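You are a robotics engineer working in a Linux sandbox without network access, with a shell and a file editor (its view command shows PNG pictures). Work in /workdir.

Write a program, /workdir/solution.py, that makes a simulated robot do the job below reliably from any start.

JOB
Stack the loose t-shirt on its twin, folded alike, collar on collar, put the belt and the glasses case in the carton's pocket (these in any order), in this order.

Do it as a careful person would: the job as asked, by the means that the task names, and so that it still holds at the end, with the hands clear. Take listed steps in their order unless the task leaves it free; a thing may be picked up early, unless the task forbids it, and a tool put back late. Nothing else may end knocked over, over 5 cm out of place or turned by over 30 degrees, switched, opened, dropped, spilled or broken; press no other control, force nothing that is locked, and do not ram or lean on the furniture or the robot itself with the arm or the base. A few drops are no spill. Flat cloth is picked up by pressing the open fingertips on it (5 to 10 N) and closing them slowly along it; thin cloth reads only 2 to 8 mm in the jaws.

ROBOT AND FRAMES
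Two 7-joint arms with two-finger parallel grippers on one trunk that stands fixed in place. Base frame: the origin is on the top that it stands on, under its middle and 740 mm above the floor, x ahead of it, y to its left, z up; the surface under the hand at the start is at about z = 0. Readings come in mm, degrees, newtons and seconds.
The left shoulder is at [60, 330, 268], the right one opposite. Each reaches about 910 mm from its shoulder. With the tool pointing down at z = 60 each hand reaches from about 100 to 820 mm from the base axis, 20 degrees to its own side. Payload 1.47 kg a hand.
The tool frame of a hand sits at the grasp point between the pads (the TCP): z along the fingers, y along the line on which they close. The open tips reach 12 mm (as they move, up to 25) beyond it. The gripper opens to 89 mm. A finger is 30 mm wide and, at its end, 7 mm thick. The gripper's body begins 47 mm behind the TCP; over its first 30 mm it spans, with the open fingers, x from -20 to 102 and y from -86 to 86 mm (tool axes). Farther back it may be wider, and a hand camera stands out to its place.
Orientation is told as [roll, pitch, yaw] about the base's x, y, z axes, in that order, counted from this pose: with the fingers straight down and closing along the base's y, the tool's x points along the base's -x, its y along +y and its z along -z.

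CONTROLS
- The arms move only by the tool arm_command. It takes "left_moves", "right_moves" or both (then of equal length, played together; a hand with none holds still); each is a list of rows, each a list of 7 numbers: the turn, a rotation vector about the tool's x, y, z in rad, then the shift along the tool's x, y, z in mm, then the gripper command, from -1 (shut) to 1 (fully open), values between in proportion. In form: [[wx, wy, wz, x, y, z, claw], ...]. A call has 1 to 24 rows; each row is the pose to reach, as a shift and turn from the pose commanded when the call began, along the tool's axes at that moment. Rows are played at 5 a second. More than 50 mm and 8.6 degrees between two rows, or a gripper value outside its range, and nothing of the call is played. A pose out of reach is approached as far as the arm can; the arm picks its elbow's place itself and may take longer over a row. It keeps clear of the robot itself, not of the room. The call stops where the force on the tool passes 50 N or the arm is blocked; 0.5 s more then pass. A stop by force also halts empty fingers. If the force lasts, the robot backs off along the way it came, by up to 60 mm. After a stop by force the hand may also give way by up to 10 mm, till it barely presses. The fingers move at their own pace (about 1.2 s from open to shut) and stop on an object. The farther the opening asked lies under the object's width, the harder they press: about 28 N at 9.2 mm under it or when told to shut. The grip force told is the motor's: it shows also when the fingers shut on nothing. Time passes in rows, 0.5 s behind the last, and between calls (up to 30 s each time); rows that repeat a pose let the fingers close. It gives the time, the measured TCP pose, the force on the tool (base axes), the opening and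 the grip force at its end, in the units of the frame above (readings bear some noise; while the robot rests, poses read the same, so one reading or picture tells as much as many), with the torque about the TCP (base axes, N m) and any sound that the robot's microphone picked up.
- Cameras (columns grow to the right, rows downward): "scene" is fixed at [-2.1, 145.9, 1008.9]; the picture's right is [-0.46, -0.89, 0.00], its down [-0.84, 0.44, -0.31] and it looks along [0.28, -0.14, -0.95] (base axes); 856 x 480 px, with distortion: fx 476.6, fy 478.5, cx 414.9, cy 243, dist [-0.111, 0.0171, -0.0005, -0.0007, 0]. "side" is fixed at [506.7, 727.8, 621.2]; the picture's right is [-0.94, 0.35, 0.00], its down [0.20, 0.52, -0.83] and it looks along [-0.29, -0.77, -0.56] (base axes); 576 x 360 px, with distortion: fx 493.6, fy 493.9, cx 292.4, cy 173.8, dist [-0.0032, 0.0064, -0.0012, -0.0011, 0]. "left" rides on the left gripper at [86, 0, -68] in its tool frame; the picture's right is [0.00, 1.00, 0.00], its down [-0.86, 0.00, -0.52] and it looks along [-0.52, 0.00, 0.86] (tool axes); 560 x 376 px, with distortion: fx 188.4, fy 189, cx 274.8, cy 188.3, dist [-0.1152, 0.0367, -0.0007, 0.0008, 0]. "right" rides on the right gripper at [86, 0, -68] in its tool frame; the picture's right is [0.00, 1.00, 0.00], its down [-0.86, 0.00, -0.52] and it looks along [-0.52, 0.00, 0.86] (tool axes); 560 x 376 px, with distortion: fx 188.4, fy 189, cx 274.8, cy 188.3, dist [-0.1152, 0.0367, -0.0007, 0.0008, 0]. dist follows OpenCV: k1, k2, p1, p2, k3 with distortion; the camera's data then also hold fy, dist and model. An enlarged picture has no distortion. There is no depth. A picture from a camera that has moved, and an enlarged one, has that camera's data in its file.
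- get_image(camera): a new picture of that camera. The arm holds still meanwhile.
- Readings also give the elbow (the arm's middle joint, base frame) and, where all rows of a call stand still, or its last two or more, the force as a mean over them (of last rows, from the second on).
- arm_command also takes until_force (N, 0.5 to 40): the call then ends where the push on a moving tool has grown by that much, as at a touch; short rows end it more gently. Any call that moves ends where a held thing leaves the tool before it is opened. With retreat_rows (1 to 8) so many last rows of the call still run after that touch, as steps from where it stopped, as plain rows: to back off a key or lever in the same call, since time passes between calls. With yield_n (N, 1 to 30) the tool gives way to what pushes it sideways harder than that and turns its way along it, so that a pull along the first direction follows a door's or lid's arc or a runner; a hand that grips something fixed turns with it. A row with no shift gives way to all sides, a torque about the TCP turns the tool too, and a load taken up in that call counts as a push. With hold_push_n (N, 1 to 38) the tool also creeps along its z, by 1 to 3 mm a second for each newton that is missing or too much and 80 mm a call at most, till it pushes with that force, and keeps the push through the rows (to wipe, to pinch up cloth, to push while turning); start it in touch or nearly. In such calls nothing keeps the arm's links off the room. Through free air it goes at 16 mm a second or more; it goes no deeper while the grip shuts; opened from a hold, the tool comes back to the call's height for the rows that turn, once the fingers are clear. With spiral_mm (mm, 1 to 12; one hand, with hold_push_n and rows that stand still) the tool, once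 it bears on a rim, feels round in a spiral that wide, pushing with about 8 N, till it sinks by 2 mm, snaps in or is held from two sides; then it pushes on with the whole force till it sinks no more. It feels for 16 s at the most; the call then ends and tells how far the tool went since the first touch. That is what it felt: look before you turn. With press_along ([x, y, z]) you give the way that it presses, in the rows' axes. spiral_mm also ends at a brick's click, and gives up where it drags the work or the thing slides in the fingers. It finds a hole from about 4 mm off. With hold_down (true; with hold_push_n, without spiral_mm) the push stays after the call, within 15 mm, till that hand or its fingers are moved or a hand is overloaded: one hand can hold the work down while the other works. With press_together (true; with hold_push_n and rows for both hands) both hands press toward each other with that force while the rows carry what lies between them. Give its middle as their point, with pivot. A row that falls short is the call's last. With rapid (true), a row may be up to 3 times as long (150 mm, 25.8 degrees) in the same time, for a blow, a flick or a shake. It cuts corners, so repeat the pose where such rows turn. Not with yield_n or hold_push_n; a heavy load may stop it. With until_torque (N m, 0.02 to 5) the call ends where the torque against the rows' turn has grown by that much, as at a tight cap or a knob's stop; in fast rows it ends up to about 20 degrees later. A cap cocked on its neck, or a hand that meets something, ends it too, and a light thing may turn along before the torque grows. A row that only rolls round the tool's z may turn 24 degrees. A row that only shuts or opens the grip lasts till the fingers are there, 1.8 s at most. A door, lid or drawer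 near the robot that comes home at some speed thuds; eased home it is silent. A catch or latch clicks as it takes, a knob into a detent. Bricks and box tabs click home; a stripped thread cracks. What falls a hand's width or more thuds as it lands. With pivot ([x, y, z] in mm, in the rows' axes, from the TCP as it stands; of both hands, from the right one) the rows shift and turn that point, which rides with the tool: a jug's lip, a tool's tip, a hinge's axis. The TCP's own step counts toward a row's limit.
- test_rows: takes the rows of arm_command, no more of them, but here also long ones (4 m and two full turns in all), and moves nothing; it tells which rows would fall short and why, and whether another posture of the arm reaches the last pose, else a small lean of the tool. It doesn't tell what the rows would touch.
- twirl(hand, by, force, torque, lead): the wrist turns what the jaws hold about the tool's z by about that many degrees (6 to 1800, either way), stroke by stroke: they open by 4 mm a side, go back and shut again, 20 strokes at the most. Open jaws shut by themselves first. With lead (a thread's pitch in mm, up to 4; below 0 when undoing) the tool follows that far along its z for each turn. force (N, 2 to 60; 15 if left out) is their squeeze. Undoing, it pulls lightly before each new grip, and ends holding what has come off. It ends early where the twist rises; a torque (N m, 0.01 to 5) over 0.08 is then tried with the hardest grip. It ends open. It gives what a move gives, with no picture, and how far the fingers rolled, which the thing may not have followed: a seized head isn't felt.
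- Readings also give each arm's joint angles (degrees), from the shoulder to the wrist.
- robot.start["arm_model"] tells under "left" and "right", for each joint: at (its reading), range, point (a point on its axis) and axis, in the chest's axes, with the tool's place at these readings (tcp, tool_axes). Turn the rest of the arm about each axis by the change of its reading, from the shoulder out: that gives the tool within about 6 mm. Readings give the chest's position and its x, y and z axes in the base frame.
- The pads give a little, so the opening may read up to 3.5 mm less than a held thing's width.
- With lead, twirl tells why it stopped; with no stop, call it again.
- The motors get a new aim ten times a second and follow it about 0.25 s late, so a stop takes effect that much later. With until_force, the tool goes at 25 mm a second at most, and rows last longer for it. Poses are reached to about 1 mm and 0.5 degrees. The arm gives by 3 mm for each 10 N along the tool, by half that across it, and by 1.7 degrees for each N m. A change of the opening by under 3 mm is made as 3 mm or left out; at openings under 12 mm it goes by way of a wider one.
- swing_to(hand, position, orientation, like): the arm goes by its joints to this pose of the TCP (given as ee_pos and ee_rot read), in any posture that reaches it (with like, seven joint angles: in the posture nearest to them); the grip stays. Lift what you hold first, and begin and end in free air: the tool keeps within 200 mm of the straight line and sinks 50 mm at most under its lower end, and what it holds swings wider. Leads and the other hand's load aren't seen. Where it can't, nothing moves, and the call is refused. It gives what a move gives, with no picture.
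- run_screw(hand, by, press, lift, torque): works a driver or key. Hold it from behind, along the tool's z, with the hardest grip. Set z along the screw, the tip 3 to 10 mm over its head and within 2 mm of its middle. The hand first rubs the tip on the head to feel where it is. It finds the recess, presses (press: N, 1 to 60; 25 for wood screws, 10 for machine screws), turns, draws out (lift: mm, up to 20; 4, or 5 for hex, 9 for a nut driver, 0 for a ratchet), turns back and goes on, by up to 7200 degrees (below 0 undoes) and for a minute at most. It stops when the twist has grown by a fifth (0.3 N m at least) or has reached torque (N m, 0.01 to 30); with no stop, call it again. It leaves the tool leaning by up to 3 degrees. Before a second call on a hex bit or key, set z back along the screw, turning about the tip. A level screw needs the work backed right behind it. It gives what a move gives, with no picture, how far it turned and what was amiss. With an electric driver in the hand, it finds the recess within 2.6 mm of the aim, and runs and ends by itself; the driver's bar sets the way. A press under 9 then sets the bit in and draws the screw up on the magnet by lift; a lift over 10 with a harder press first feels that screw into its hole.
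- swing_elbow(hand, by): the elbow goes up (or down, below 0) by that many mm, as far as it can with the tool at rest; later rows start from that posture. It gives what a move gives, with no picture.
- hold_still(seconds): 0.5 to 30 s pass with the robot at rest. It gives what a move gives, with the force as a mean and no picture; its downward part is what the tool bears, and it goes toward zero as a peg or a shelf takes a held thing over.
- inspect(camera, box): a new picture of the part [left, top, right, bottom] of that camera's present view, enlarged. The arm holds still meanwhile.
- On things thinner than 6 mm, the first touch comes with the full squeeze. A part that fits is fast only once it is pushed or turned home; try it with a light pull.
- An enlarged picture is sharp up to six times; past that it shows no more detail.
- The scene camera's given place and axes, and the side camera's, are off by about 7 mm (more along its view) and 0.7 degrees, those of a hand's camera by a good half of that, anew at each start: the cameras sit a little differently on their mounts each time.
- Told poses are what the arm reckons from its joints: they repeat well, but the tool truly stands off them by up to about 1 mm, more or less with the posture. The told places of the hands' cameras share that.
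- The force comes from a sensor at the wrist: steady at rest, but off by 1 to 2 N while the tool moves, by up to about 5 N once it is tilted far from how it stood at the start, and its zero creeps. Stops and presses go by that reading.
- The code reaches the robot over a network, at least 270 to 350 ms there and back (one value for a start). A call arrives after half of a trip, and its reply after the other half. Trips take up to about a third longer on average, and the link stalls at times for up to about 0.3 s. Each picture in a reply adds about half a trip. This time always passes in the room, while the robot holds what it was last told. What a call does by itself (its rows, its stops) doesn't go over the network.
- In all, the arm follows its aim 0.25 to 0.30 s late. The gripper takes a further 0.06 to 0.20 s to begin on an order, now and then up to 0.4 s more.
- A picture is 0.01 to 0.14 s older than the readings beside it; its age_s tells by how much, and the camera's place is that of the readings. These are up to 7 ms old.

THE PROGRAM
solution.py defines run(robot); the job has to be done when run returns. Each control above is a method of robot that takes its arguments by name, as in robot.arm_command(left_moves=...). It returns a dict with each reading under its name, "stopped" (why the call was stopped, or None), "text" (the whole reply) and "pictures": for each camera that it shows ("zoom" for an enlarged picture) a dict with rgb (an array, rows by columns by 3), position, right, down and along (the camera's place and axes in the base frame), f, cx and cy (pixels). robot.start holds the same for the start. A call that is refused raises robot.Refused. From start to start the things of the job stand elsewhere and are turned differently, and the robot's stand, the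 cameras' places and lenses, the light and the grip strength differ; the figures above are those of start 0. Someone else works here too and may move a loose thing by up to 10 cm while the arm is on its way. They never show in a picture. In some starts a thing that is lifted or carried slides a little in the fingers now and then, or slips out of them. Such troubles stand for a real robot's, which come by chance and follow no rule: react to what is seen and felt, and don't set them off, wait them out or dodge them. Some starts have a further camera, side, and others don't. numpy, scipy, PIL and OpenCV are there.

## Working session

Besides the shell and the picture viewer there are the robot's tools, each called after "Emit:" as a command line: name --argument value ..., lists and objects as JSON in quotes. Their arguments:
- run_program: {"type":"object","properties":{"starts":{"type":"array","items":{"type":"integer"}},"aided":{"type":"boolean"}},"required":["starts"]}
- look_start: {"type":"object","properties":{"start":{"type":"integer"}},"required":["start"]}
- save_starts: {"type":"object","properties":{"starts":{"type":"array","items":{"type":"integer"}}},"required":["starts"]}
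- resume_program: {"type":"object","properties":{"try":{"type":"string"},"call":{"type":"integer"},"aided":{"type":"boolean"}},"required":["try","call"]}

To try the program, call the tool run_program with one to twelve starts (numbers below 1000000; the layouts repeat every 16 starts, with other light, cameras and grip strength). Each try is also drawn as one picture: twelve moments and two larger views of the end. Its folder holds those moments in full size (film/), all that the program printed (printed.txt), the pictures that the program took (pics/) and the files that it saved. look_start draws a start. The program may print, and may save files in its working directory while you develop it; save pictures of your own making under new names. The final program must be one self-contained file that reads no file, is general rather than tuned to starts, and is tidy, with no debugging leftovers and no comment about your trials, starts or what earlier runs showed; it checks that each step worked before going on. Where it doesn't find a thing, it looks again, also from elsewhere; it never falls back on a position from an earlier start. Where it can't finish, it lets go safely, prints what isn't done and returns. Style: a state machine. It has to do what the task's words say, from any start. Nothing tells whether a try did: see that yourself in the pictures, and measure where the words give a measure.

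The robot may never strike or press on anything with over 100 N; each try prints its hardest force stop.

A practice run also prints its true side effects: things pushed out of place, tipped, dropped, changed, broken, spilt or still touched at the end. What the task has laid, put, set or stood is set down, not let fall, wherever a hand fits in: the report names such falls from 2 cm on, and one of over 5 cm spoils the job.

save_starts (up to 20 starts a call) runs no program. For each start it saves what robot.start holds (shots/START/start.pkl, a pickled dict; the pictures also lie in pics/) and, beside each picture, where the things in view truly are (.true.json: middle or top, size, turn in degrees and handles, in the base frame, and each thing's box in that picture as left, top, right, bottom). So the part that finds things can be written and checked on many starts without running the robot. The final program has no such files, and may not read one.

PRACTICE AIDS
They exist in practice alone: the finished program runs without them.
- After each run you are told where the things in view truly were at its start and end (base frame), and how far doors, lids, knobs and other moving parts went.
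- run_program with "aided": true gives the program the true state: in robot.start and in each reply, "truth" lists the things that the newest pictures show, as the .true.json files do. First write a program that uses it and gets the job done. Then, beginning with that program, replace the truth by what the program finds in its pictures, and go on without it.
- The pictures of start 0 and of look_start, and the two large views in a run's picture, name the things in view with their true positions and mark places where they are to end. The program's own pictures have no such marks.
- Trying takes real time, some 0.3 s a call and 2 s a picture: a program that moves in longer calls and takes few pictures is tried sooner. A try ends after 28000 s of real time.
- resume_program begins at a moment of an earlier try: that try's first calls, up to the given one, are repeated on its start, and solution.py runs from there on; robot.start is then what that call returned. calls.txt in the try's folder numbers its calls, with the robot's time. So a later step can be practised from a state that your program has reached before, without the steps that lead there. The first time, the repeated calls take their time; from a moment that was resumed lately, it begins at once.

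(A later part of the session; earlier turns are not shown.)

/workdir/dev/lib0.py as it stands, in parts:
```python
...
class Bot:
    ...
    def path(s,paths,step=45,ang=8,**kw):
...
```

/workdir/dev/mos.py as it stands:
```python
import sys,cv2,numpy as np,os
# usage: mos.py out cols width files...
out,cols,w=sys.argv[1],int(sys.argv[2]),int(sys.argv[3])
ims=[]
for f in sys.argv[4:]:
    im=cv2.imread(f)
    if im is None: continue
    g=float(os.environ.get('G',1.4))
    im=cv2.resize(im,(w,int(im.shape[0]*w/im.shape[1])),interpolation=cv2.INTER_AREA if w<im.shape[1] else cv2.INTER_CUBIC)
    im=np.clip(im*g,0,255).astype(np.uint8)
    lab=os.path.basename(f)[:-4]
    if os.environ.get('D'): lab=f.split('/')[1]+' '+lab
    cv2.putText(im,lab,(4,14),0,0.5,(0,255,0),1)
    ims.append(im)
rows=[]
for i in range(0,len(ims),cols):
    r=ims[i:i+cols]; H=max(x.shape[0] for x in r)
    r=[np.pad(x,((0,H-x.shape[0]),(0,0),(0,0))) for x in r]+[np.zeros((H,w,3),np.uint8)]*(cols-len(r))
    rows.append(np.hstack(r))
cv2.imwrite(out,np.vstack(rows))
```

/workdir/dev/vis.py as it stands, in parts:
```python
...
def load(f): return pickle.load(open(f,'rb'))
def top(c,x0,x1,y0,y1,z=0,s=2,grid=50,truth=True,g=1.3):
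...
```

Emit:
run_program --starts '[0,2,5]' --aided true

```text
start 0: the program ran to its end; ended at 46 s after 24 calls; force stops 0; side effects: none; picture: runs/004_start0/film.png
truly, at the start (base frame, mm): yellow t-shirt middle [536.0, -81.0, 30.0], its own corners (two of the hem, then the upper outer ends) [[505.0, -103.0, 7.0], [533.0, -100.0, 1.0], [609.0, -153.0, 1.0], [488.0, 11.0, 1.0]], the middle of its top edge [573.0, -47.0, 1.0], 21% lying open; belt middle [129.0, 42.0, 13.0], turned -114.0 degrees; carton's pocket top [446.0, 108.0, 4.0], turned -88.0 degrees; glasses case middle [225.0, 121.0, 18.0], turned 17.0 degrees; returns carton middle [441.0, 227.0, 23.0], turned -88.0 degrees; folded yellow t-shirt middle [437.0, 269.0, 14.0], turned -88.0 degrees; scrap tray middle [378.0, 517.0, 20.0], turned -90.0 degrees
truly, at the end (base frame, mm): yellow t-shirt middle [553.0, -373.0, 22.0], its own corners (two of the hem, then the upper outer ends) [[544.0, -227.0, 3.0], [494.0, -447.0, 7.0], [547.0, -585.0, 1.0], [609.0, -167.0, 1.0]], the middle of its top edge [602.0, -364.0, 2.0], 27% lying open; belt middle [129.0, 42.0, 13.0], turned -114.0 degrees; carton's pocket top [446.0, 108.0, 4.0], turned -88.0 degrees; glasses case middle [225.0, 121.0, 18.0], turned 17.0 degrees; nail brush middle [324.0, -565.0, 35.0], turned -96.0 degrees; little bottle middle [324.0, -497.0, 39.0], turned -45.0 degrees; soap middle [390.0, -525.0, 28.0], turned -82.0 degrees; soap middle [390.0, -605.0, 28.0], turned -96.0 degrees; little bottle middle [456.0, -565.0, 39.0], turned -95.0 degrees; little bottle middle [456.0, -501.0, 39.0], turned -120.0 degrees; little bottle middle [456.0, -629.0, 39.0], turned -70.0 degrees; gift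 box middle [338.0, -565.0, 17.0], turned 0.0 degrees; folded yellow t-shirt middle [437.0, 269.0, 14.0], turned -88.0 degrees; returns carton middle [441.0, 227.0, 23.0], turned -88.0 degrees
': 463.0, 'own_corners': [[447.0, -97.0, 175.0], [430.0, -366.0, 194.0], [436.0, -422.0, 431.0], [444.0, 52.0, 439.0]], 'lies_open': 0.15, 'neck': [467.0, -193.0, 335.0]}
pic right 3.6
b_right {'name': 'yellow t-shirt', 'centre': [448.0, -219.0, 364.0], 'corners': [[449.0, -443.0, 450.0], [451.0, -441.0, 446.0], [456.0, 44.0, 446.0], [444.0, 52.0, 439.0]], 'top_z': 463.0, 'own_corners': [[446.0, -97.0, 175.0], [430.0, -366.0, 194.0], [436.0, -422.0, 431.0], [444.0, 52.0, 439.0]], 'lies_open': 0.15, 'neck': [468.0, -193.0, 335.0]}
cmd t=34.5 wall=10.8 l [510.7, 27.2, 469.7] [0.0, -0.3, 90.0] F[0.6, -3.3, -0.3] o2.5 r [535.2, -420.0, 469.7] [0.1, 0.2, -89.6] F[0.1, 3.3, -0.1] o3.5 
cmd t=38.6 wall=17.6 l [229.1, 25.5, 150.3] [0.0, -0.5, 90.1] F[0.0, 0.1, 0.3] o30.5 r [228.7, -418.8, 151.1] [0.2, -0.1, -90.1] F[0.2, 0.0, 0.1] o29.5 
cmd t=41.5 wall=2.2 l [301.5, 253.2, 399.1] [-0.1, 0.0, 44.9] F[-0.1, 0.0, -0.2] o88.8 r [451.2, -196.3, 399.0] [-0.1, 25.1, -19.8] F[0.6, 0.8, 0.8] o88.5 
pic right 1.2
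c_right {'name': 'yellow t-shirt', 'centre': [553.0, -373.0, 22.0], 'corners': [[593.0, -587.0, 8.0], [607.0, -158.0, 5.0], [494.0, -235.0, 42.0], [547.0, -594.0, 22.0]], 'top_z': 69.0, 'own_corners': [[544.0, -227.0, 3.0], [494.0, -447.0, 7.0], [547.0, -585.0, 1.0], [609.0, -167.0, 1.0]], 'lies_open': 0.27, 'neck': [602.0, -364.0, 2.0]}
zoom right 0.8
c_rz {'name': 'yellow t-shirt', 'centre': [553.0, -373.0, 22.0], 'corners': [[593.0, -587.0, 8.0], [607.0, -158.0, 5.0], [494.0, -235.0, 42.0], [547.0, -594.0, 22.0]], 'top_z': 69.0, 'own_corners': [[544.0, -227.0, 3.0], [494.0, -447.0, 7.0], [547.0, -585.0, 1.0], [609.0, -167.0, 1.0]], 'lies_open': 0.27, 'neck': [602.0, -364.0, 2.0]}
cmd t=45.2 wall=1.8 r [349.3, -547.5, 398.6] [0.4, 0.3, -20.0] F[0.0, 0.0, -0.3] o88.5 
zoom scene 1.0
c_scene {'name': 'yellow t-shirt', 'centre': [553.0, -373.0, 22.0], 'corners': [[593.0, -587.0, 8.0], [607.0, -158.0, 5.0], [494.0, -235.0, 42.0], [547.0, -594.0, 22.0]], 'top_z': 69.0, 'own_corners': [[544.0, -227.0, 3.0], [494.0, -447.0, 7.0], [547.0, -585.0, 1.0], [609.0, -167.0, 1.0]], 'lies_open': 0.27, 'neck': [602.0, -364.0, 2.0]}
zoom side 0.7
c_side {'name': 'yellow t-shirt', 'centre': [553.0, -373.0, 22.0], 'corners': [[593.0, -587.0, 8.0], [607.0, -158.0, 5.0], [494.0, -235.0, 42.0], [547.0, -594.0, 22.0]], 'top_z': 69.0, 'own_corners': [[544.0, -227.0, 3.0], [494.0, -447.0, 7.0], [547.0, -585.0, 1.0], [609.0, -167.0, 1.0]], 'lies_open': 0.27, 'neck': [602.0, -364.0, 2.0]}

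start 2: the program ran to its end; ended at 39 s after 25 calls; force stops 0; side effects: none; picture: runs/004_start2/film.png
truly, at the start (base frame, mm): yellow t-shirt middle [463.0, -113.0, 30.0], its own corners (two of the hem, then the upper outer ends) [[428.0, -128.0, 7.0], [455.0, -131.0, 1.0], [516.0, -202.0, 1.0], [440.0, -12.0, 1.0]], the middle of its top edge [507.0, -90.0, 1.0], 21% lying open; belt middle [243.0, 125.0, 13.0], turned -174.0 degrees; carton's pocket top [433.0, 116.0, 4.0], turned -90.0 degrees; glasses case middle [176.0, 239.0, 18.0], turned 157.0 degrees; thumb nut middle [311.0, 785.0, 70.0], turned -90.0 degrees; guide bar middle [311.0, 785.0, 54.0], turned -90.0 degrees; blue roller middle [398.0, 654.0, 40.0], turned -90.0 degrees; blue roller middle [398.0, 706.0, 40.0], turned -90.0 degrees; blue roller middle [398.0, 758.0, 40.0], turned -90.0 degrees; thumb nut middle [485.0, 785.0, 70.0], turned -90.0 degrees; track frame middle [398.0, 785.0, 37.0], turned -90.0 degrees; guide bar middle [485.0, 785.0, 54.0], turned -90.0 degrees; scrap tray middle [378.0, 517.0, 20.0], turned -90.0 degrees; returns carton middle [433.0, 235.0, 23.0], turned -90.0 degrees; folded yellow t-shirt middle [431.0, 277.0, 14.0], turned -91.0 degrees; leaflet middle [627.0, 785.0, 133.0], turned -90.0 degrees
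truly, at the end (base frame, mm): yellow t-shirt middle [501.0, -381.0, 31.0], its own corners (two of the hem, then the upper outer ends) [[469.0, -324.0, 2.0], [462.0, -445.0, 2.0], [455.0, -489.0, 59.0], [583.0, -264.0, 1.0]], the middle of its top edge [498.0, -430.0, 2.0], 24% lying open; belt middle [243.0, 125.0, 13.0], turned -174.0 degrees; carton's pocket top [433.0, 116.0, 4.0], turned -90.0 degrees; glasses case middle [176.0, 239.0, 18.0], turned 157.0 degrees; nail brush middle [324.0, -565.0, 35.0], turned -96.0 degrees; little bottle middle [324.0, -497.0, 39.0], turned -45.0 degrees; soap middle [390.0, -525.0, 28.0], turned -82.0 degrees; soap middle [390.0, -605.0, 28.0], turned -96.0 degrees; little bottle middle [456.0, -565.0, 39.0], turned -95.0 degrees; little bottle middle [456.0, -501.0, 39.0], turned -120.0 degrees; little bottle middle [456.0, -629.0, 39.0], turned -70.0 degrees; gift box middle [338.0, -565.0, 17.0], turned 0.0 degrees; folded yellow t-shirt middle [431.0, 277.0, 14.0], turned -91.0 degrees; returns carton middle [433.0, 235.0, 23.0], turned -90.0 degrees
own_corners': [[449.0, -297.0, 2.0], [431.0, -443.0, 59.0], [453.0, -399.0, 321.0], [574.0, -270.0, 2.0]], 'lies_open': 0.18, 'neck': [454.0, -424.0, 76.0]}
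pic right 2.7
b_right {'name': 'yellow t-shirt', 'centre': [467.0, -351.0, 111.0], 'corners': [[445.0, -454.0, 117.0], [580.0, -259.0, 14.0], [505.0, -220.0, 18.0], [379.0, -368.0, 22.0]], 'top_z': 339.0, 'own_corners': [[449.0, -297.0, 2.0], [431.0, -444.0, 59.0], [453.0, -399.0, 321.0], [574.0, -270.0, 2.0]], 'lies_open': 0.18, 'neck': [454.0, -424.0, 76.0]}
cmd t=28.1 wall=8.9 l [430.8, 41.6, 363.1] [1.0, 0.4, 9.1] F[0.0, 0.1, -0.4] o0.0 r [491.2, -390.0, 374.2] [0.0, -0.1, -14.6] F[-0.2, -0.2, -0.2] o3.1 
cmd t=31.6 wall=14.5 l [337.1, 39.4, 263.3] [1.0, 0.4, 9.1] F[0.0, 0.2, -0.3] o30.0 r [360.9, -402.5, 262.5] [-0.1, -0.1, -14.6] F[-0.1, -0.1, 0.6] o30.4 
cmd t=33.8 wall=2.3 l [298.7, 261.9, 399.6] [-0.3, 0.0, 45.0] F[-0.2, 0.1, -0.2] o88.8 r [450.7, -188.6, 400.3] [0.2, 24.8, -19.6] F[-0.1, -0.1, -0.1] o88.4 
pic right 1.1
c_right {'name': 'yellow t-shirt', 'centre': [501.0, -381.0, 31.0], 'corners': [[498.0, -520.0, 60.0], [585.0, -253.0, 14.0], [502.0, -231.0, 12.0], [434.0, -474.0, 69.0]], 'top_z': 95.0, 'own_corners': [[469.0, -324.0, 2.0], [462.0, -445.0, 2.0], [455.0, -489.0, 59.0], [583.0, -264.0, 1.0]], 'lies_open': 0.24, 'neck': [498.0, -430.0, 2.0]}
zoom right 0.9
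c_rz {'name': 'yellow t-shirt', 'centre': [501.0, -381.0, 31.0], 'corners': [[498.0, -520.0, 60.0], [585.0, -253.0, 14.0], [502.0, -231.0, 12.0], [434.0, -474.0, 69.0]], 'top_z': 95.0, 'own_corners': [[469.0, -324.0, 2.0], [462.0, -445.0, 2.0], [455.0, -489.0, 59.0], [583.0, -264.0, 1.0]], 'lies_open': 0.24, 'neck': [498.0, -430.0, 2.0]}
cmd t=37.8 wall=2.3 r [348.0, -540.0, 399.8] [-0.1, 0.2, -20.2] F[-0.5, 0.0, 0.4] o88.4 
zoom scene 1.3
c_scene {'name': 'yellow t-shirt', 'centre': [501.0, -381.0, 31.0], 'corners': [[498.0, -520.0, 60.0], [585.0, -253.0, 14.0], [502.0, -231.0, 12.0], [434.0, -474.0, 69.0]], 'top_z': 95.0, 'own_corners': [[469.0, -324.0, 2.0], [462.0, -445.0, 2.0], [455.0, -489.0, 59.0], [583.0, -264.0, 1.0]], 'lies_open': 0.24, 'neck': [498.0, -430.0, 2.0]}
zoom side 0.8
c_side {'name': 'yellow t-shirt', 'centre': [501.0, -381.0, 31.0], 'corners': [[498.0, -520.0, 60.0], [585.0, -253.0, 14.0], [502.0, -231.0, 12.0], [434.0, -474.0, 69.0]], 'top_z': 95.0, 'own_corners': [[469.0, -324.0, 2.0], [462.0, -445.0, 2.0], [455.0, -489.0, 59.0], [583.0, -264.0, 1.0]], 'lies_open': 0.24, 'neck': [498.0, -430.0, 2.0]}

start 5: the program ran to its end; ended at 42 s after 24 calls; force stops 0; side effects: none; picture: runs/004_start5/film.png
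truly, at the start (base frame, mm): yellow t-shirt middle [488.0, -113.0, 30.0], its own corners (two of the hem, then the upper outer ends) [[454.0, -129.0, 7.0], [481.0, -131.0, 1.0], [545.0, -199.0, 1.0], [461.0, -13.0, 1.0]], the middle of its top edge [531.0, -88.0, 1.0], 21% lying open; belt middle [227.0, 73.0, 13.0], turned -96.0 degrees; carton's pocket top [431.0, 110.0, 4.0], turned -92.0 degrees; glasses case middle [173.0, 235.0, 18.0], turned 42.0 degrees; folded yellow t-shirt middle [435.0, 272.0, 14.0], turned -93.0 degrees; returns carton middle [436.0, 229.0, 23.0], turned -92.0 degrees; scrap tray middle [378.0, 517.0, 20.0], turned -90.0 degrees; blue roller middle [398.0, 654.0, 40.0], turned -90.0 degrees
truly, at the end (base frame, mm): yellow t-shirt middle [508.0, -97.0, 21.0], its own corners (two of the hem, then the upper outer ends) [[539.0, -46.0, 2.0], [529.0, -281.0, 7.0], [523.0, -298.0, 12.0], [484.0, 140.0, 12.0]], the middle of its top edge [575.0, -64.0, 3.0], 33% lying open; belt middle [227.0, 73.0, 13.0], turned -96.0 degrees; carton's pocket top [431.0, 110.0, 4.0], turned -92.0 degrees; glasses case middle [173.0, 235.0, 18.0], turned 42.0 degrees; nail brush middle [324.0, -565.0, 35.0], turned -96.0 degrees; little bottle middle [324.0, -497.0, 39.0], turned -45.0 degrees; soap middle [390.0, -525.0, 28.0], turned -82.0 degrees; soap middle [390.0, -605.0, 28.0], turned -96.0 degrees; little bottle middle [456.0, -565.0, 39.0], turned -95.0 degrees; little bottle middle [456.0, -501.0, 39.0], turned -120.0 degrees; little bottle middle [456.0, -629.0, 39.0], turned -70.0 degrees; gift box middle [338.0, -565.0, 17.0], turned 0.0 degrees; folded yellow t-shirt middle [435.0, 272.0, 14.0], turned -93.0 degrees; returns carton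 middle [436.0, 229.0, 23.0], turned -92.0 degrees
, 447.0]], 'top_z': 462.0, 'own_corners': [[447.0, -98.0, 175.0], [446.0, -368.0, 196.0], [439.0, -423.0, 432.0], [453.0, 56.0, 441.0]], 'lies_open': 0.15, 'neck': [469.0, -191.0, 336.0]}
pic right 4.1
b_right {'name': 'yellow t-shirt', 'centre': [448.0, -217.0, 365.0], 'corners': [[449.0, -441.0, 452.0], [449.0, -441.0, 452.0], [454.0, 56.0, 449.0], [443.0, 56.0, 447.0]], 'top_z': 462.0, 'own_corners': [[447.0, -98.0, 175.0], [444.0, -368.0, 196.0], [439.0, -423.0, 432.0], [453.0, 56.0, 441.0]], 'lies_open': 0.15, 'neck': [469.0, -191.0, 336.0]}
cmd t=29.8 wall=12.4 l [512.9, 29.8, 469.8] [-0.1, -0.1, 89.9] F[0.1, -3.4, -0.5] o2.3 r [534.8, -418.5, 470.3] [-0.2, 0.2, -89.7] F[-0.1, 3.3, -0.3] o3.2 
cmd t=34.2 wall=19.1 l [229.4, 27.4, 149.8] [-0.1, -0.4, 90.3] F[0.2, 0.0, -0.2] o30.4 r [232.2, -416.5, 148.7] [0.2, 0.0, -90.0] F[-0.2, -0.2, 0.0] o29.9 
cmd t=37.2 wall=3.7 l [300.8, 255.1, 400.1] [0.0, 0.0, 45.0] F[0.0, -0.1, -0.4] o88.8 r [450.3, -194.7, 399.7] [-0.1, 25.0, -20.0] F[0.0, 0.0, 0.1] o88.8 
pic right 0.8
c_right {'name': 'yellow t-shirt', 'centre': [508.0, -97.0, 21.0], 'corners': [[516.0, -306.0, 7.0], [543.0, 88.0, 44.0], [468.0, 136.0, 7.0], [453.0, -274.0, 9.0]], 'top_z': 67.0, 'own_corners': [[539.0, -46.0, 2.0], [529.0, -281.0, 7.0], [523.0, -298.0, 12.0], [484.0, 140.0, 12.0]], 'lies_open': 0.33, 'neck': [575.0, -64.0, 3.0]}
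zoom right 0.9
c_rz {'name': 'yellow t-shirt', 'centre': [508.0, -97.0, 21.0], 'corners': [[516.0, -306.0, 7.0], [543.0, 88.0, 44.0], [468.0, 136.0, 7.0], [453.0, -274.0, 9.0]], 'top_z': 67.0, 'own_corners': [[539.0, -46.0, 2.0], [529.0, -281.0, 7.0], [523.0, -298.0, 12.0], [484.0, 140.0, 12.0]], 'lies_open': 0.33, 'neck': [575.0, -64.0, 3.0]}
cmd t=40.9 wall=2.5 r [348.9, -546.2, 398.9] [0.3, 0.2, -20.0] F[-0.1, -0.3, -0.3] o88.8 
zoom scene 1.2
c_scene {'name': 'yellow t-shirt', 'centre': [508.0, -97.0, 21.0], 'corners': [[516.0, -306.0, 7.0], [543.0, 88.0, 44.0], [468.0, 136.0, 7.0], [453.0, -274.0, 9.0]], 'top_z': 67.0, 'own_corners': [[539.0, -46.0, 2.0], [529.0, -281.0, 7.0], [523.0, -298.0, 12.0], [484.0, 140.0, 12.0]], 'lies_open': 0.33, 'neck': [575.0, -64.0, 3.0]}
zoom side 0.7
c_side {'name': 'yellow t-shirt', 'centre': [508.0, -97.0, 21.0], 'corners': [[516.0, -306.0, 7.0], [543.0, 88.0, 44.0], [468.0, 136.0, 7.0], [453.0, -274.0, 9.0]], 'top_z': 67.0, 'own_corners': [[539.0, -46.0, 2.0], [529.0, -281.0, 7.0], [523.0, -298.0, 12.0], [484.0, 140.0, 12.0]], 'lies_open': 0.33, 'neck': [575.0, -64.0, 3.0]}
```

```bash
cd /workdir; for s in 0 2 5; do echo == $s; stat -c '%y %n' runs/004_start$s/solution.py runs/004_start$s/film.png; grep -E "^(cmd|pinch)" runs/004_start$s/printed.txt | cut -c1-260 | head -16; done; cd runs/004_start0;  python3 ../../dev/mos.py ../../v/a.png 3 600 a_scene.png a_side.png b_scene.png b_side.png b_left.png b_right.png ../004_start5/b_s*.png ../004_start5/c_rz.png
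```

```text
== 0
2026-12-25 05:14:28.079043826 +0000 runs/004_start0/solution.py
1970-01-01 00:00:00.000000000 +0000 runs/004_start0/film.png
cmd t=1.1 wall=1.0 l [380.0, 150.4, 250.6] [0.1, -0.2, -0.1] F[0.0, 0.0, -0.1] o88.8 
cmd t=5.4 wall=7.4 r [606.5, -163.7, 43.2] [-0.2, -0.1, 0.2] F[0.0, 0.1, 0.0] o36.0 
cmd t=7.2 wall=9.1 r [606.5, -164.4, 30.9] [-0.1, -0.1, 0.1] F[0.5, 0.0, 1.7] o36.0 stopped in row 1 (right hand): the force on the tool changed by as much as was asked; the commanded pose now lies on the row's line, as far along as the tool got
pinch 13.8 41.89359712600708 [607.6, -163.2, 29.9] [-1.3, 0.9, 7.0] 3.5 10.5 None
cmd t=15.3 wall=8.7 r [584.0, -236.5, 45.6] [0.1, 0.1, 0.0] F[0.1, 0.2, -0.2] o3.5 
cmd t=17.9 wall=13.7 l [473.3, 2.3, 42.1] [0.0, -0.1, 30.1] F[0.0, 0.1, 0.1] o35.5 
cmd t=19.8 wall=11.0 l [471.7, 2.1, 25.8] [-0.2, -0.1, 30.0] F[0.1, 0.1, 1.5] o36.0 stopped in row 1 (left hand): the force on the tool changed by as much as was asked; the commanded pose now lies on the row's line, as far along as the tool got
pinch 23.2 19.88430428504944 [473.3, 0.8, 25.7] [0.1, -1.0, 6.3] 2.5 28.1 None
cmd t=28.7 wall=35.8 l [448.6, 10.6, 465.4] [0.3, -0.6, 89.9] F[-0.1, -1.0, 0.0] o2.5 r [449.7, -407.5, 469.6] [0.2, 0.0, -89.8] F[-0.1, 1.0, -0.4] o3.5 
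cmd t=30.8 wall=7.1 l [449.3, 27.3, 469.6] [0.3, -0.4, 89.8] F[-0.2, -3.4, -0.4] o2.5 r [451.0, -420.9, 468.7] [0.1, 0.1, -89.6] F[0.2, 3.5, -0.4] o3.5 
cmd t=34.5 wall=10.8 l [510.7, 27.2, 469.7] [0.0, -0.3, 90.0] F[0.6, -3.3, -0.3] o2.5 r [535.2, -420.0, 469.7] [0.1, 0.2, -89.6] F[0.1, 3.3, -0.1] o3.5 
cmd t=38.6 wall=17.6 l [229.1, 25.5, 150.3] [0.0, -0.5, 90.1] F[0.0, 0.1, 0.3] o30.5 r [228.7, -418.8, 151.1] [0.2, -0.1, -90.1] F[0.2, 0.0, 0.1] o29.5 
cmd t=41.5 wall=2.2 l [301.5, 253.2, 399.1] [-0.1, 0.0, 44.9] F[-0.1, 0.0, -0.2] o88.8 r [451.2, -196.3, 399.0] [-0.1, 25.1, -19.8] F[0.6, 0.8, 0.8] o88.5 
cmd t=45.2 wall=1.8 r [349.3, -547.5, 398.6] [0.4, 0.3, -20.0] F[0.0, 0.0, -0.3] o88.5 
== 2
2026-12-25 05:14:26.626952352 +0000 runs/004_start2/solution.py
1970-01-01 00:00:00.000000000 +0000 runs/004_start2/film.png
cmd t=3.3 wall=2.1 l [379.5, 149.6, 250.0] [0.1, 0.1, 0.0] F[0.2, 0.2, -0.3] o88.8 
cmd t=6.5 wall=3.4 r [510.9, -212.8, 41.8] [-0.1, 0.1, -14.7] F[0.4, 0.2, 0.3] o35.7 
cmd t=8.4 wall=9.6 r [510.6, -212.5, 30.8] [0.1, 0.0, -14.6] F[0.0, 0.2, 1.5] o35.7 stopped in row 1 (right hand): the force on the tool changed by as much as was asked; the commanded pose now lies on the row's line, as far along as the tool got
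pinch 10.9 15.81524920463562 [511.0, -210.7, 29.5] [-1.3, 1.1, 7.7] 3.1 27.9 None
cmd t=13.0 wall=13.6 r [489.9, -283.6, 47.1] [-0.1, -0.2, -14.5] F[-0.1, 0.3, 0.1] o3.1 
cmd t=14.7 wall=9.6 l [407.6, 38.0, 248.3] [0.5, 0.0, 10.2] F[0.1, -0.2, -0.3] o49.1 
cmd t=16.3 wall=7.8 l [407.2, 37.8, 246.7] [0.2, 0.2, 10.2] F[0.1, 0.2, -0.1] o35.9 
pinch 18.6 11.559688091278076 [407.4, 37.3, 239.4] [-0.1, 0.1, -0.2] 0.0 21.4 None
cmd t=19.8 wall=7.2 l [407.3, 37.5, 239.6] [0.2, 0.2, 10.2] F[0.0, 0.0, -0.2] o0.0 r [483.3, -287.3, 70.9] [-0.1, -0.2, -14.5] F[-0.1, 0.0, -0.1] o3.1 
cmd t=22.7 wall=12.2 l [423.7, 36.8, 329.8] [0.9, 0.5, 9.6] F[0.2, -0.1, -0.4] o0.0 r [466.6, -351.5, 269.8] [0.0, 0.0, -14.6] F[-0.5, 0.2, -0.5] o3.1 
cmd t=24.0 wall=5.9 l [429.0, 40.8, 362.4] [1.0, 0.4, 9.1] F[-0.1, 0.0, -0.4] o0.0 r [460.0, -382.1, 350.6] [-0.1, 0.0, -14.6] F[0.4, -0.2, -0.5] o3.1 
cmd t=28.1 wall=8.9 l [430.8, 41.6, 363.1] [1.0, 0.4, 9.1] F[0.0, 0.1, -0.4] o0.0 r [491.2, -390.0, 374.2] [0.0, -0.1, -14.6] F[-0.2, -0.2, -0.2] o3.1 
cmd t=31.6 wall=14.5 l [337.1, 39.4, 263.3] [1.0, 0.4, 9.1] F[0.0, 0.2, -0.3] o30.0 r [360.9, -402.5, 262.5] [-0.1, -0.1, -14.6] F[-0.1, -0.1, 0.6] o30.4 
cmd t=33.8 wall=2.3 l [298.7, 261.9, 399.6] [-0.3, 0.0, 45.0] F[-0.2, 0.1, -0.2] o88.8 r [450.7, -188.6, 400.3] [0.2, 24.8, -19.6] F[-0.1, -0.1, -0.1] o88.4 
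cmd t=37.8 wall=2.3 r [348.0, -540.0, 399.8] [-0.1, 0.2, -20.2] F[-0.5, 0.0, 0.4] o88.4 
== 5
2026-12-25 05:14:27.827747761 +0000 runs/004_start5/solution.py
1970-01-01 00:00:00.000000000 +0000 runs/004_start5/film.png
cmd t=1.8 wall=1.5 l [379.3, 150.0, 249.6] [0.2, 0.0, -0.1] F[0.0, 0.1, 0.0] o88.8 
cmd t=5.2 wall=4.2 r [539.9, -211.2, 42.0] [-0.1, -0.2, -12.3] F[0.2, -0.3, 0.2] o36.3 
cmd t=6.9 wall=9.1 r [539.7, -209.9, 30.2] [0.1, -0.2, -12.2] F[0.5, 0.1, 2.4] o36.3 stopped in row 1 (right hand): the force on the tool changed by as much as was asked; the commanded pose now lies on the row's line, as far along as the tool got
pinch 9.8 17.71427583694458 [540.2, -208.9, 29.7] [-0.8, 0.5, 6.8] 3.2 28.0 None
cmd t=11.1 wall=9.4 r [517.8, -280.7, 46.8] [0.1, 0.0, -12.0] F[0.1, 0.2, 0.1] o3.2 
cmd t=14.1 wall=17.9 l [444.2, -18.0, 42.2] [-0.1, 0.0, 17.9] F[0.2, 0.2, 0.0] o35.6 
cmd t=15.9 wall=10.0 l [443.6, -18.1, 27.0] [-0.2, 0.0, 17.9] F[0.3, 0.0, 1.1] o35.6 stopped in row 1 (left hand): the force on the tool changed by as much as was asked; the commanded pose now lies on the row's line, as far along as the tool got
pinch 19.6 23.40121841430664 [444.6, -20.7, 26.8] [-0.4, -1.4, 7.0] 2.3 27.5 None
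cmd t=24.1 wall=30.8 l [448.4, 13.7, 466.0] [-0.1, -0.2, 90.2] F[0.2, -0.9, -0.5] o2.1 r [449.6, -404.9, 469.9] [-0.2, 0.0, -89.8] F[0.0, 0.9, -0.4] o3.2 
cmd t=26.1 wall=6.6 l [449.9, 29.4, 470.0] [0.0, -0.1, 90.1] F[0.3, -3.3, -0.2] o2.1 r [450.3, -419.2, 469.9] [-0.2, 0.2, -89.6] F[-0.1, 3.3, -0.4] o3.2 
cmd t=29.8 wall=12.4 l [512.9, 29.8, 469.8] [-0.1, -0.1, 89.9] F[0.1, -3.4, -0.5] o2.3 r [534.8, -418.5, 470.3] [-0.2, 0.2, -89.7] F[-0.1, 3.3, -0.3] o3.2 
cmd t=34.2 wall=19.1 l [229.4, 27.4, 149.8] [-0.1, -0.4, 90.3] F[0.2, 0.0, -0.2] o30.4 r [232.2, -416.5, 148.7] [0.2, 0.0, -90.0] F[-0.2, -0.2, 0.0] o29.9 
cmd t=37.2 wall=3.7 l [300.8, 255.1, 400.1] [0.0, 0.0, 45.0] F[0.0, -0.1, -0.4] o88.8 r [450.3, -194.7, 399.7] [-0.1, 25.0, -20.0] F[0.0, 0.0, 0.1] o88.8 
cmd t=40.9 wall=2.5 r [348.9, -546.2, 398.9] [0.3, 0.2, -20.0] F[-0.1, -0.3, -0.3] o88.8 
```

View /workdir/v/a.png

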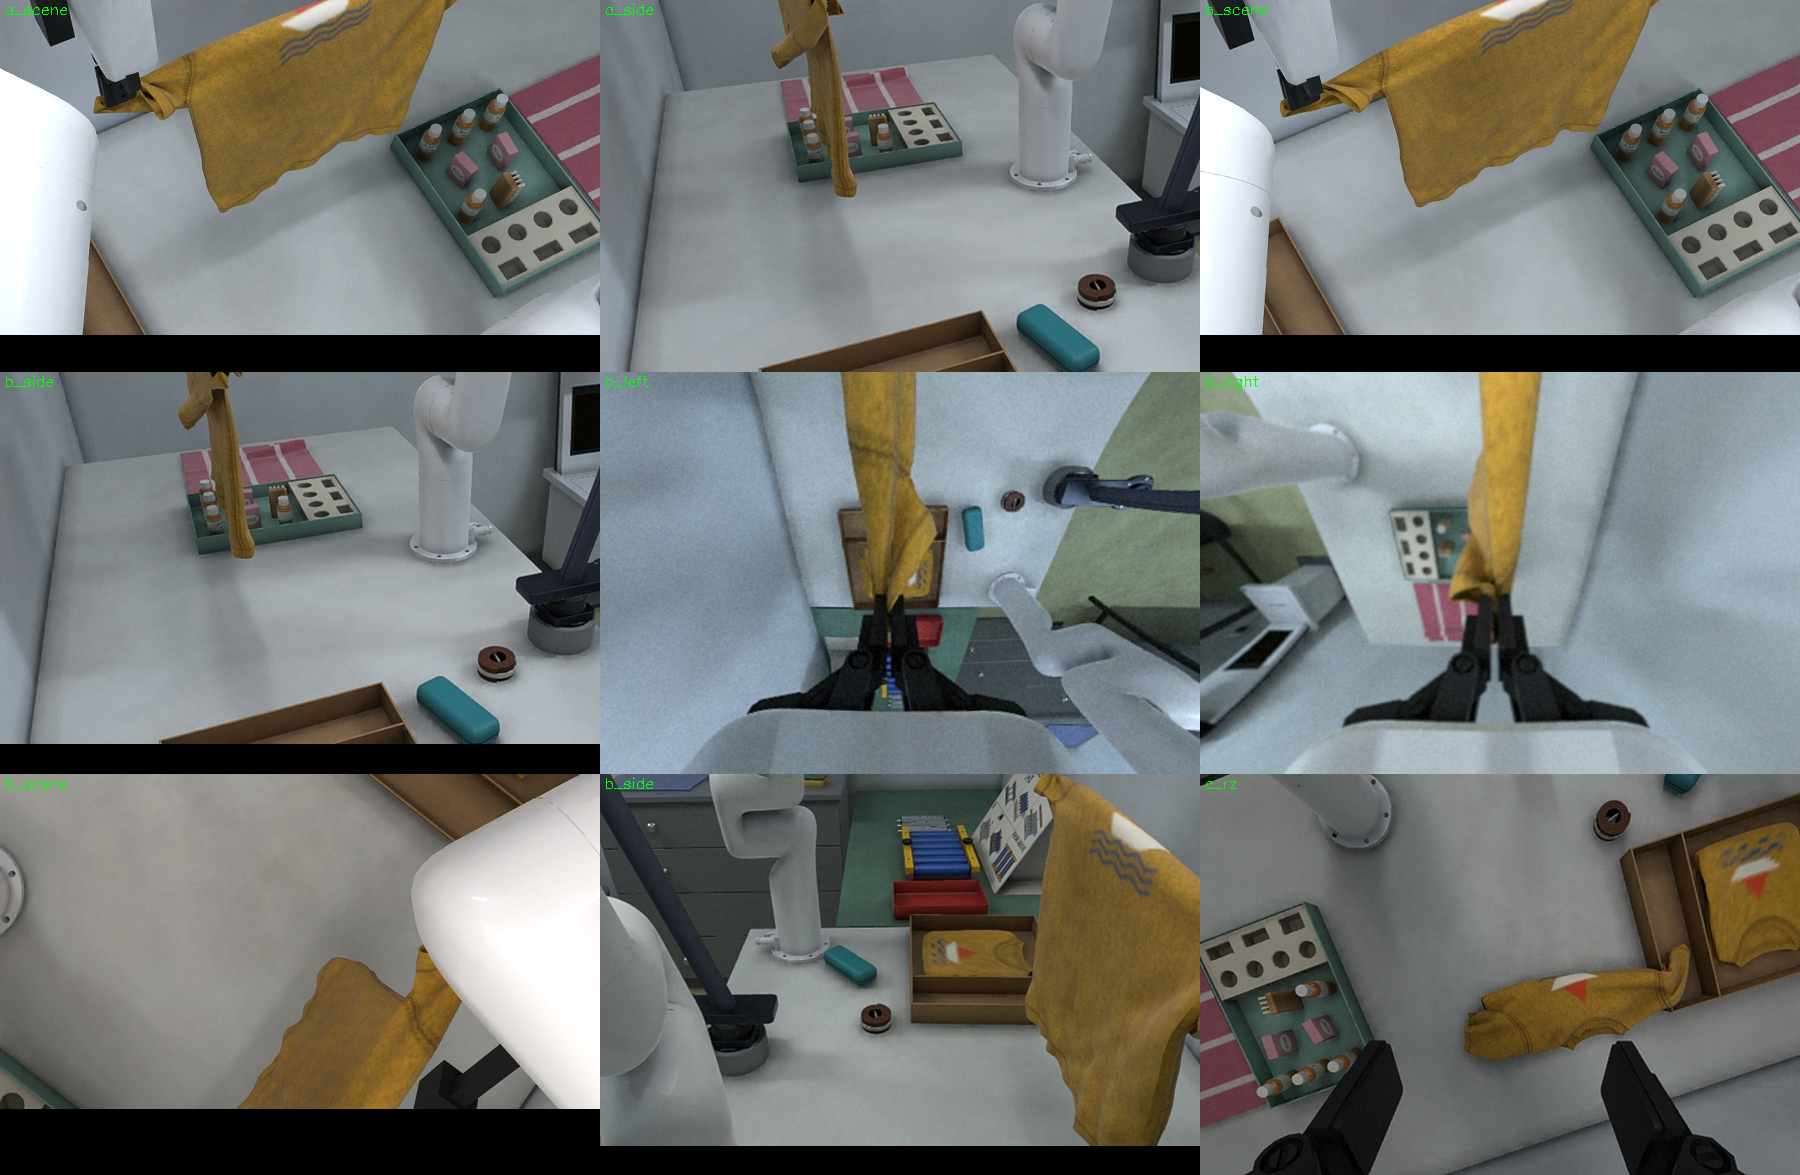

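```bash
cd /workdir; python3 -c "
import pickle
for s in range(16):
    d=pickle.load(open(f'shots/{s}/start.pkl','rb'))
    print(s,d['left_ee_rot'],d['left_joint angles'],d['right_joint angles'],d['pictures']['side']['position'],d['pictures']['scene']['f'],d['pictures']['left']['f'])
"; cat runs/004_start2/calls.txt | head -12
```

```text
0 [0.1, -0.1, -0.1] [65.5, -21.2, -36.9, 121.7, -13.0, 75.9, -146.4] [56.7, -18.8, -18.0, 116.6, -5.7, 81.5, -139.5] [506.7 727.8 621.2] 476.6 188.4
1 [0.0, 0.0, 0.0] [-87.8, -14.8, -0.9, 124.3, -0.3, 70.6, 91.4] [46.2, 6.8, 4.8, 91.0, -0.7, 82.2, -129.0] [ 493.5 -410.6  613.3] 515.3 188.4
2 [0.0, 0.0, 0.0] [-92.9, -18.4, 32.3, 113.2, 9.8, 82.6, 116.7] [36.1, -8.5, 4.3, 118.1, 0.6, 70.4, -140.0] [ 488.2 -737.7  910.4] 608.8 188.4
3 [0.0, 0.0, -0.1] [68.7, -31.3, -39.0, 121.6, -19.2, 84.0, -144.0] [39.5, -12.8, -1.1, 116.7, -0.3, 76.0, -141.4] [ 405.1 -567.5  778.1] 494.3 188.4
4 [-0.1, 0.3, -0.3] [80.5, -55.6, -40.8, 123.9, -33.2, 101.8, -133.4] [46.7, -14.3, -8.2, 110.5, -2.0, 83.7, -140.9] [ 249.9 -637.2  623. ] 608.8 188.4
5 [0.0, 0.0, -0.1] [76.0, -37.8, -57.0, 122.2, -31.3, 82.1, -149.8] [62.2, -23.1, -23.5, 121.1, -9.1, 80.4, -138.0] [ 247.8 -618.   596.4] 481.3 188.4
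6 [0.0, 0.0, -0.1] [69.9, -47.6, -36.6, 121.5, -26.4, 98.9, -141.1] [29.4, 0.0, 4.0, 110.5, 0.0, 69.5, -146.6] [426.6 776.  608.2] 608.8 188.4
7 [0.0, 0.0, -0.1] [-80.4, -24.0, 59.1, 113.9, 20.7, 79.6, 152.4] [55.5, -19.9, -17.4, 118.2, -5.9, 80.9, -140.0] [ 370.8 -584.7  622.7] 453.3 188.4
8 [0.1, 0.0, 0.0] [-85.8, -15.1, -2.7, 122.7, -0.8, 72.3, 91.9] [28.1, 8.6, 12.5, 90.8, -1.9, 80.8, -139.2] [ 499.4 1051.2  685.5] 547.0 188.4
9 [0.0, -0.1, -0.1] [52.0, -34.6, -18.3, 126.0, -10.3, 87.2, -142.8] [61.5, -21.0, -22.2, 117.7, -7.9, 82.0, -138.2] [591.7 605.3 744.2] 420.2 188.4
10 [0.0, 0.2, -0.1] [53.4, -29.3, -18.6, 126.8, -9.0, 81.4, -141.7] [57.9, -23.7, -19.8, 115.6, -7.9, 86.8, -140.0] [ 335.7 -631.   691.2] 602.1 188.4
11 [0.1, 0.0, -0.1] [-86.2, -15.2, -2.2, 114.5, -0.6, 80.6, 91.7] [32.3, 10.6, 9.5, 90.2, -1.7, 79.4, -138.0] [ 391.  1075.4  701.3] 496.7 188.4
12 [-0.1, 0.0, 0.0] [75.4, -44.6, -41.1, 122.4, -27.4, 93.7, -138.4] [38.3, -11.5, 0.6, 109.1, 0.1, 82.3, -141.1] [ 419.8 -635.4  699.3] 441.1 188.4
13 [0.0, 0.0, 0.0] [82.5, -39.6, -48.1, 124.7, -28.5, 84.9, -135.4] [7.6, 10.0, 23.2, 83.9, -3.9, 86.9, -149.3] [-798.7  724.9 1258.8] 409.5 188.4
14 [0.0, 0.0, 0.0] [61.9, -45.2, -43.5, 131.0, -29.3, 85.7, -149.5] [28.2, 7.4, 11.3, 90.3, -1.4, 82.3, -140.4] [ 469.2 -600.5  603.8] 583.5 188.4
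15 [0.0, 0.0, 0.0] [82.2, -38.3, -49.9, 127.8, -28.7, 80.4, -135.5] [47.2, -17.4, -9.8, 112.8, -2.9, 84.3, -141.9] [ 358.4 -516.2  807.7] 455.6 188.4
1 3.3 s arm_command
2 6.5 s arm_command
3 8.4 s arm_command
4 10.9 s arm_command
5 13.0 s arm_command
6 14.7 s arm_command
7 16.3 s arm_command
8 18.6 s arm_command
9 19.8 s arm_command
10 20.1 s inspect
11 20.7 s inspect
12 22.7 s arm_command
```

```bash
cd /workdir; python3 -c "
import sys; sys.path.insert(0,'dev')
from vis import *
ims=[]
for s in (0,1,8,13,14,3):
    d=load(f'shots/{s}/start.pkl')
    ims.append(top(d['pictures']['scene'],-150,850,-700,800,0,.55,100,g=1.5))
cv2.imwrite('v/a.png',np.vstack([np.hstack(ims[i:i+2]) for i in (0,2,4)]))"
```

```text
(no output)
```

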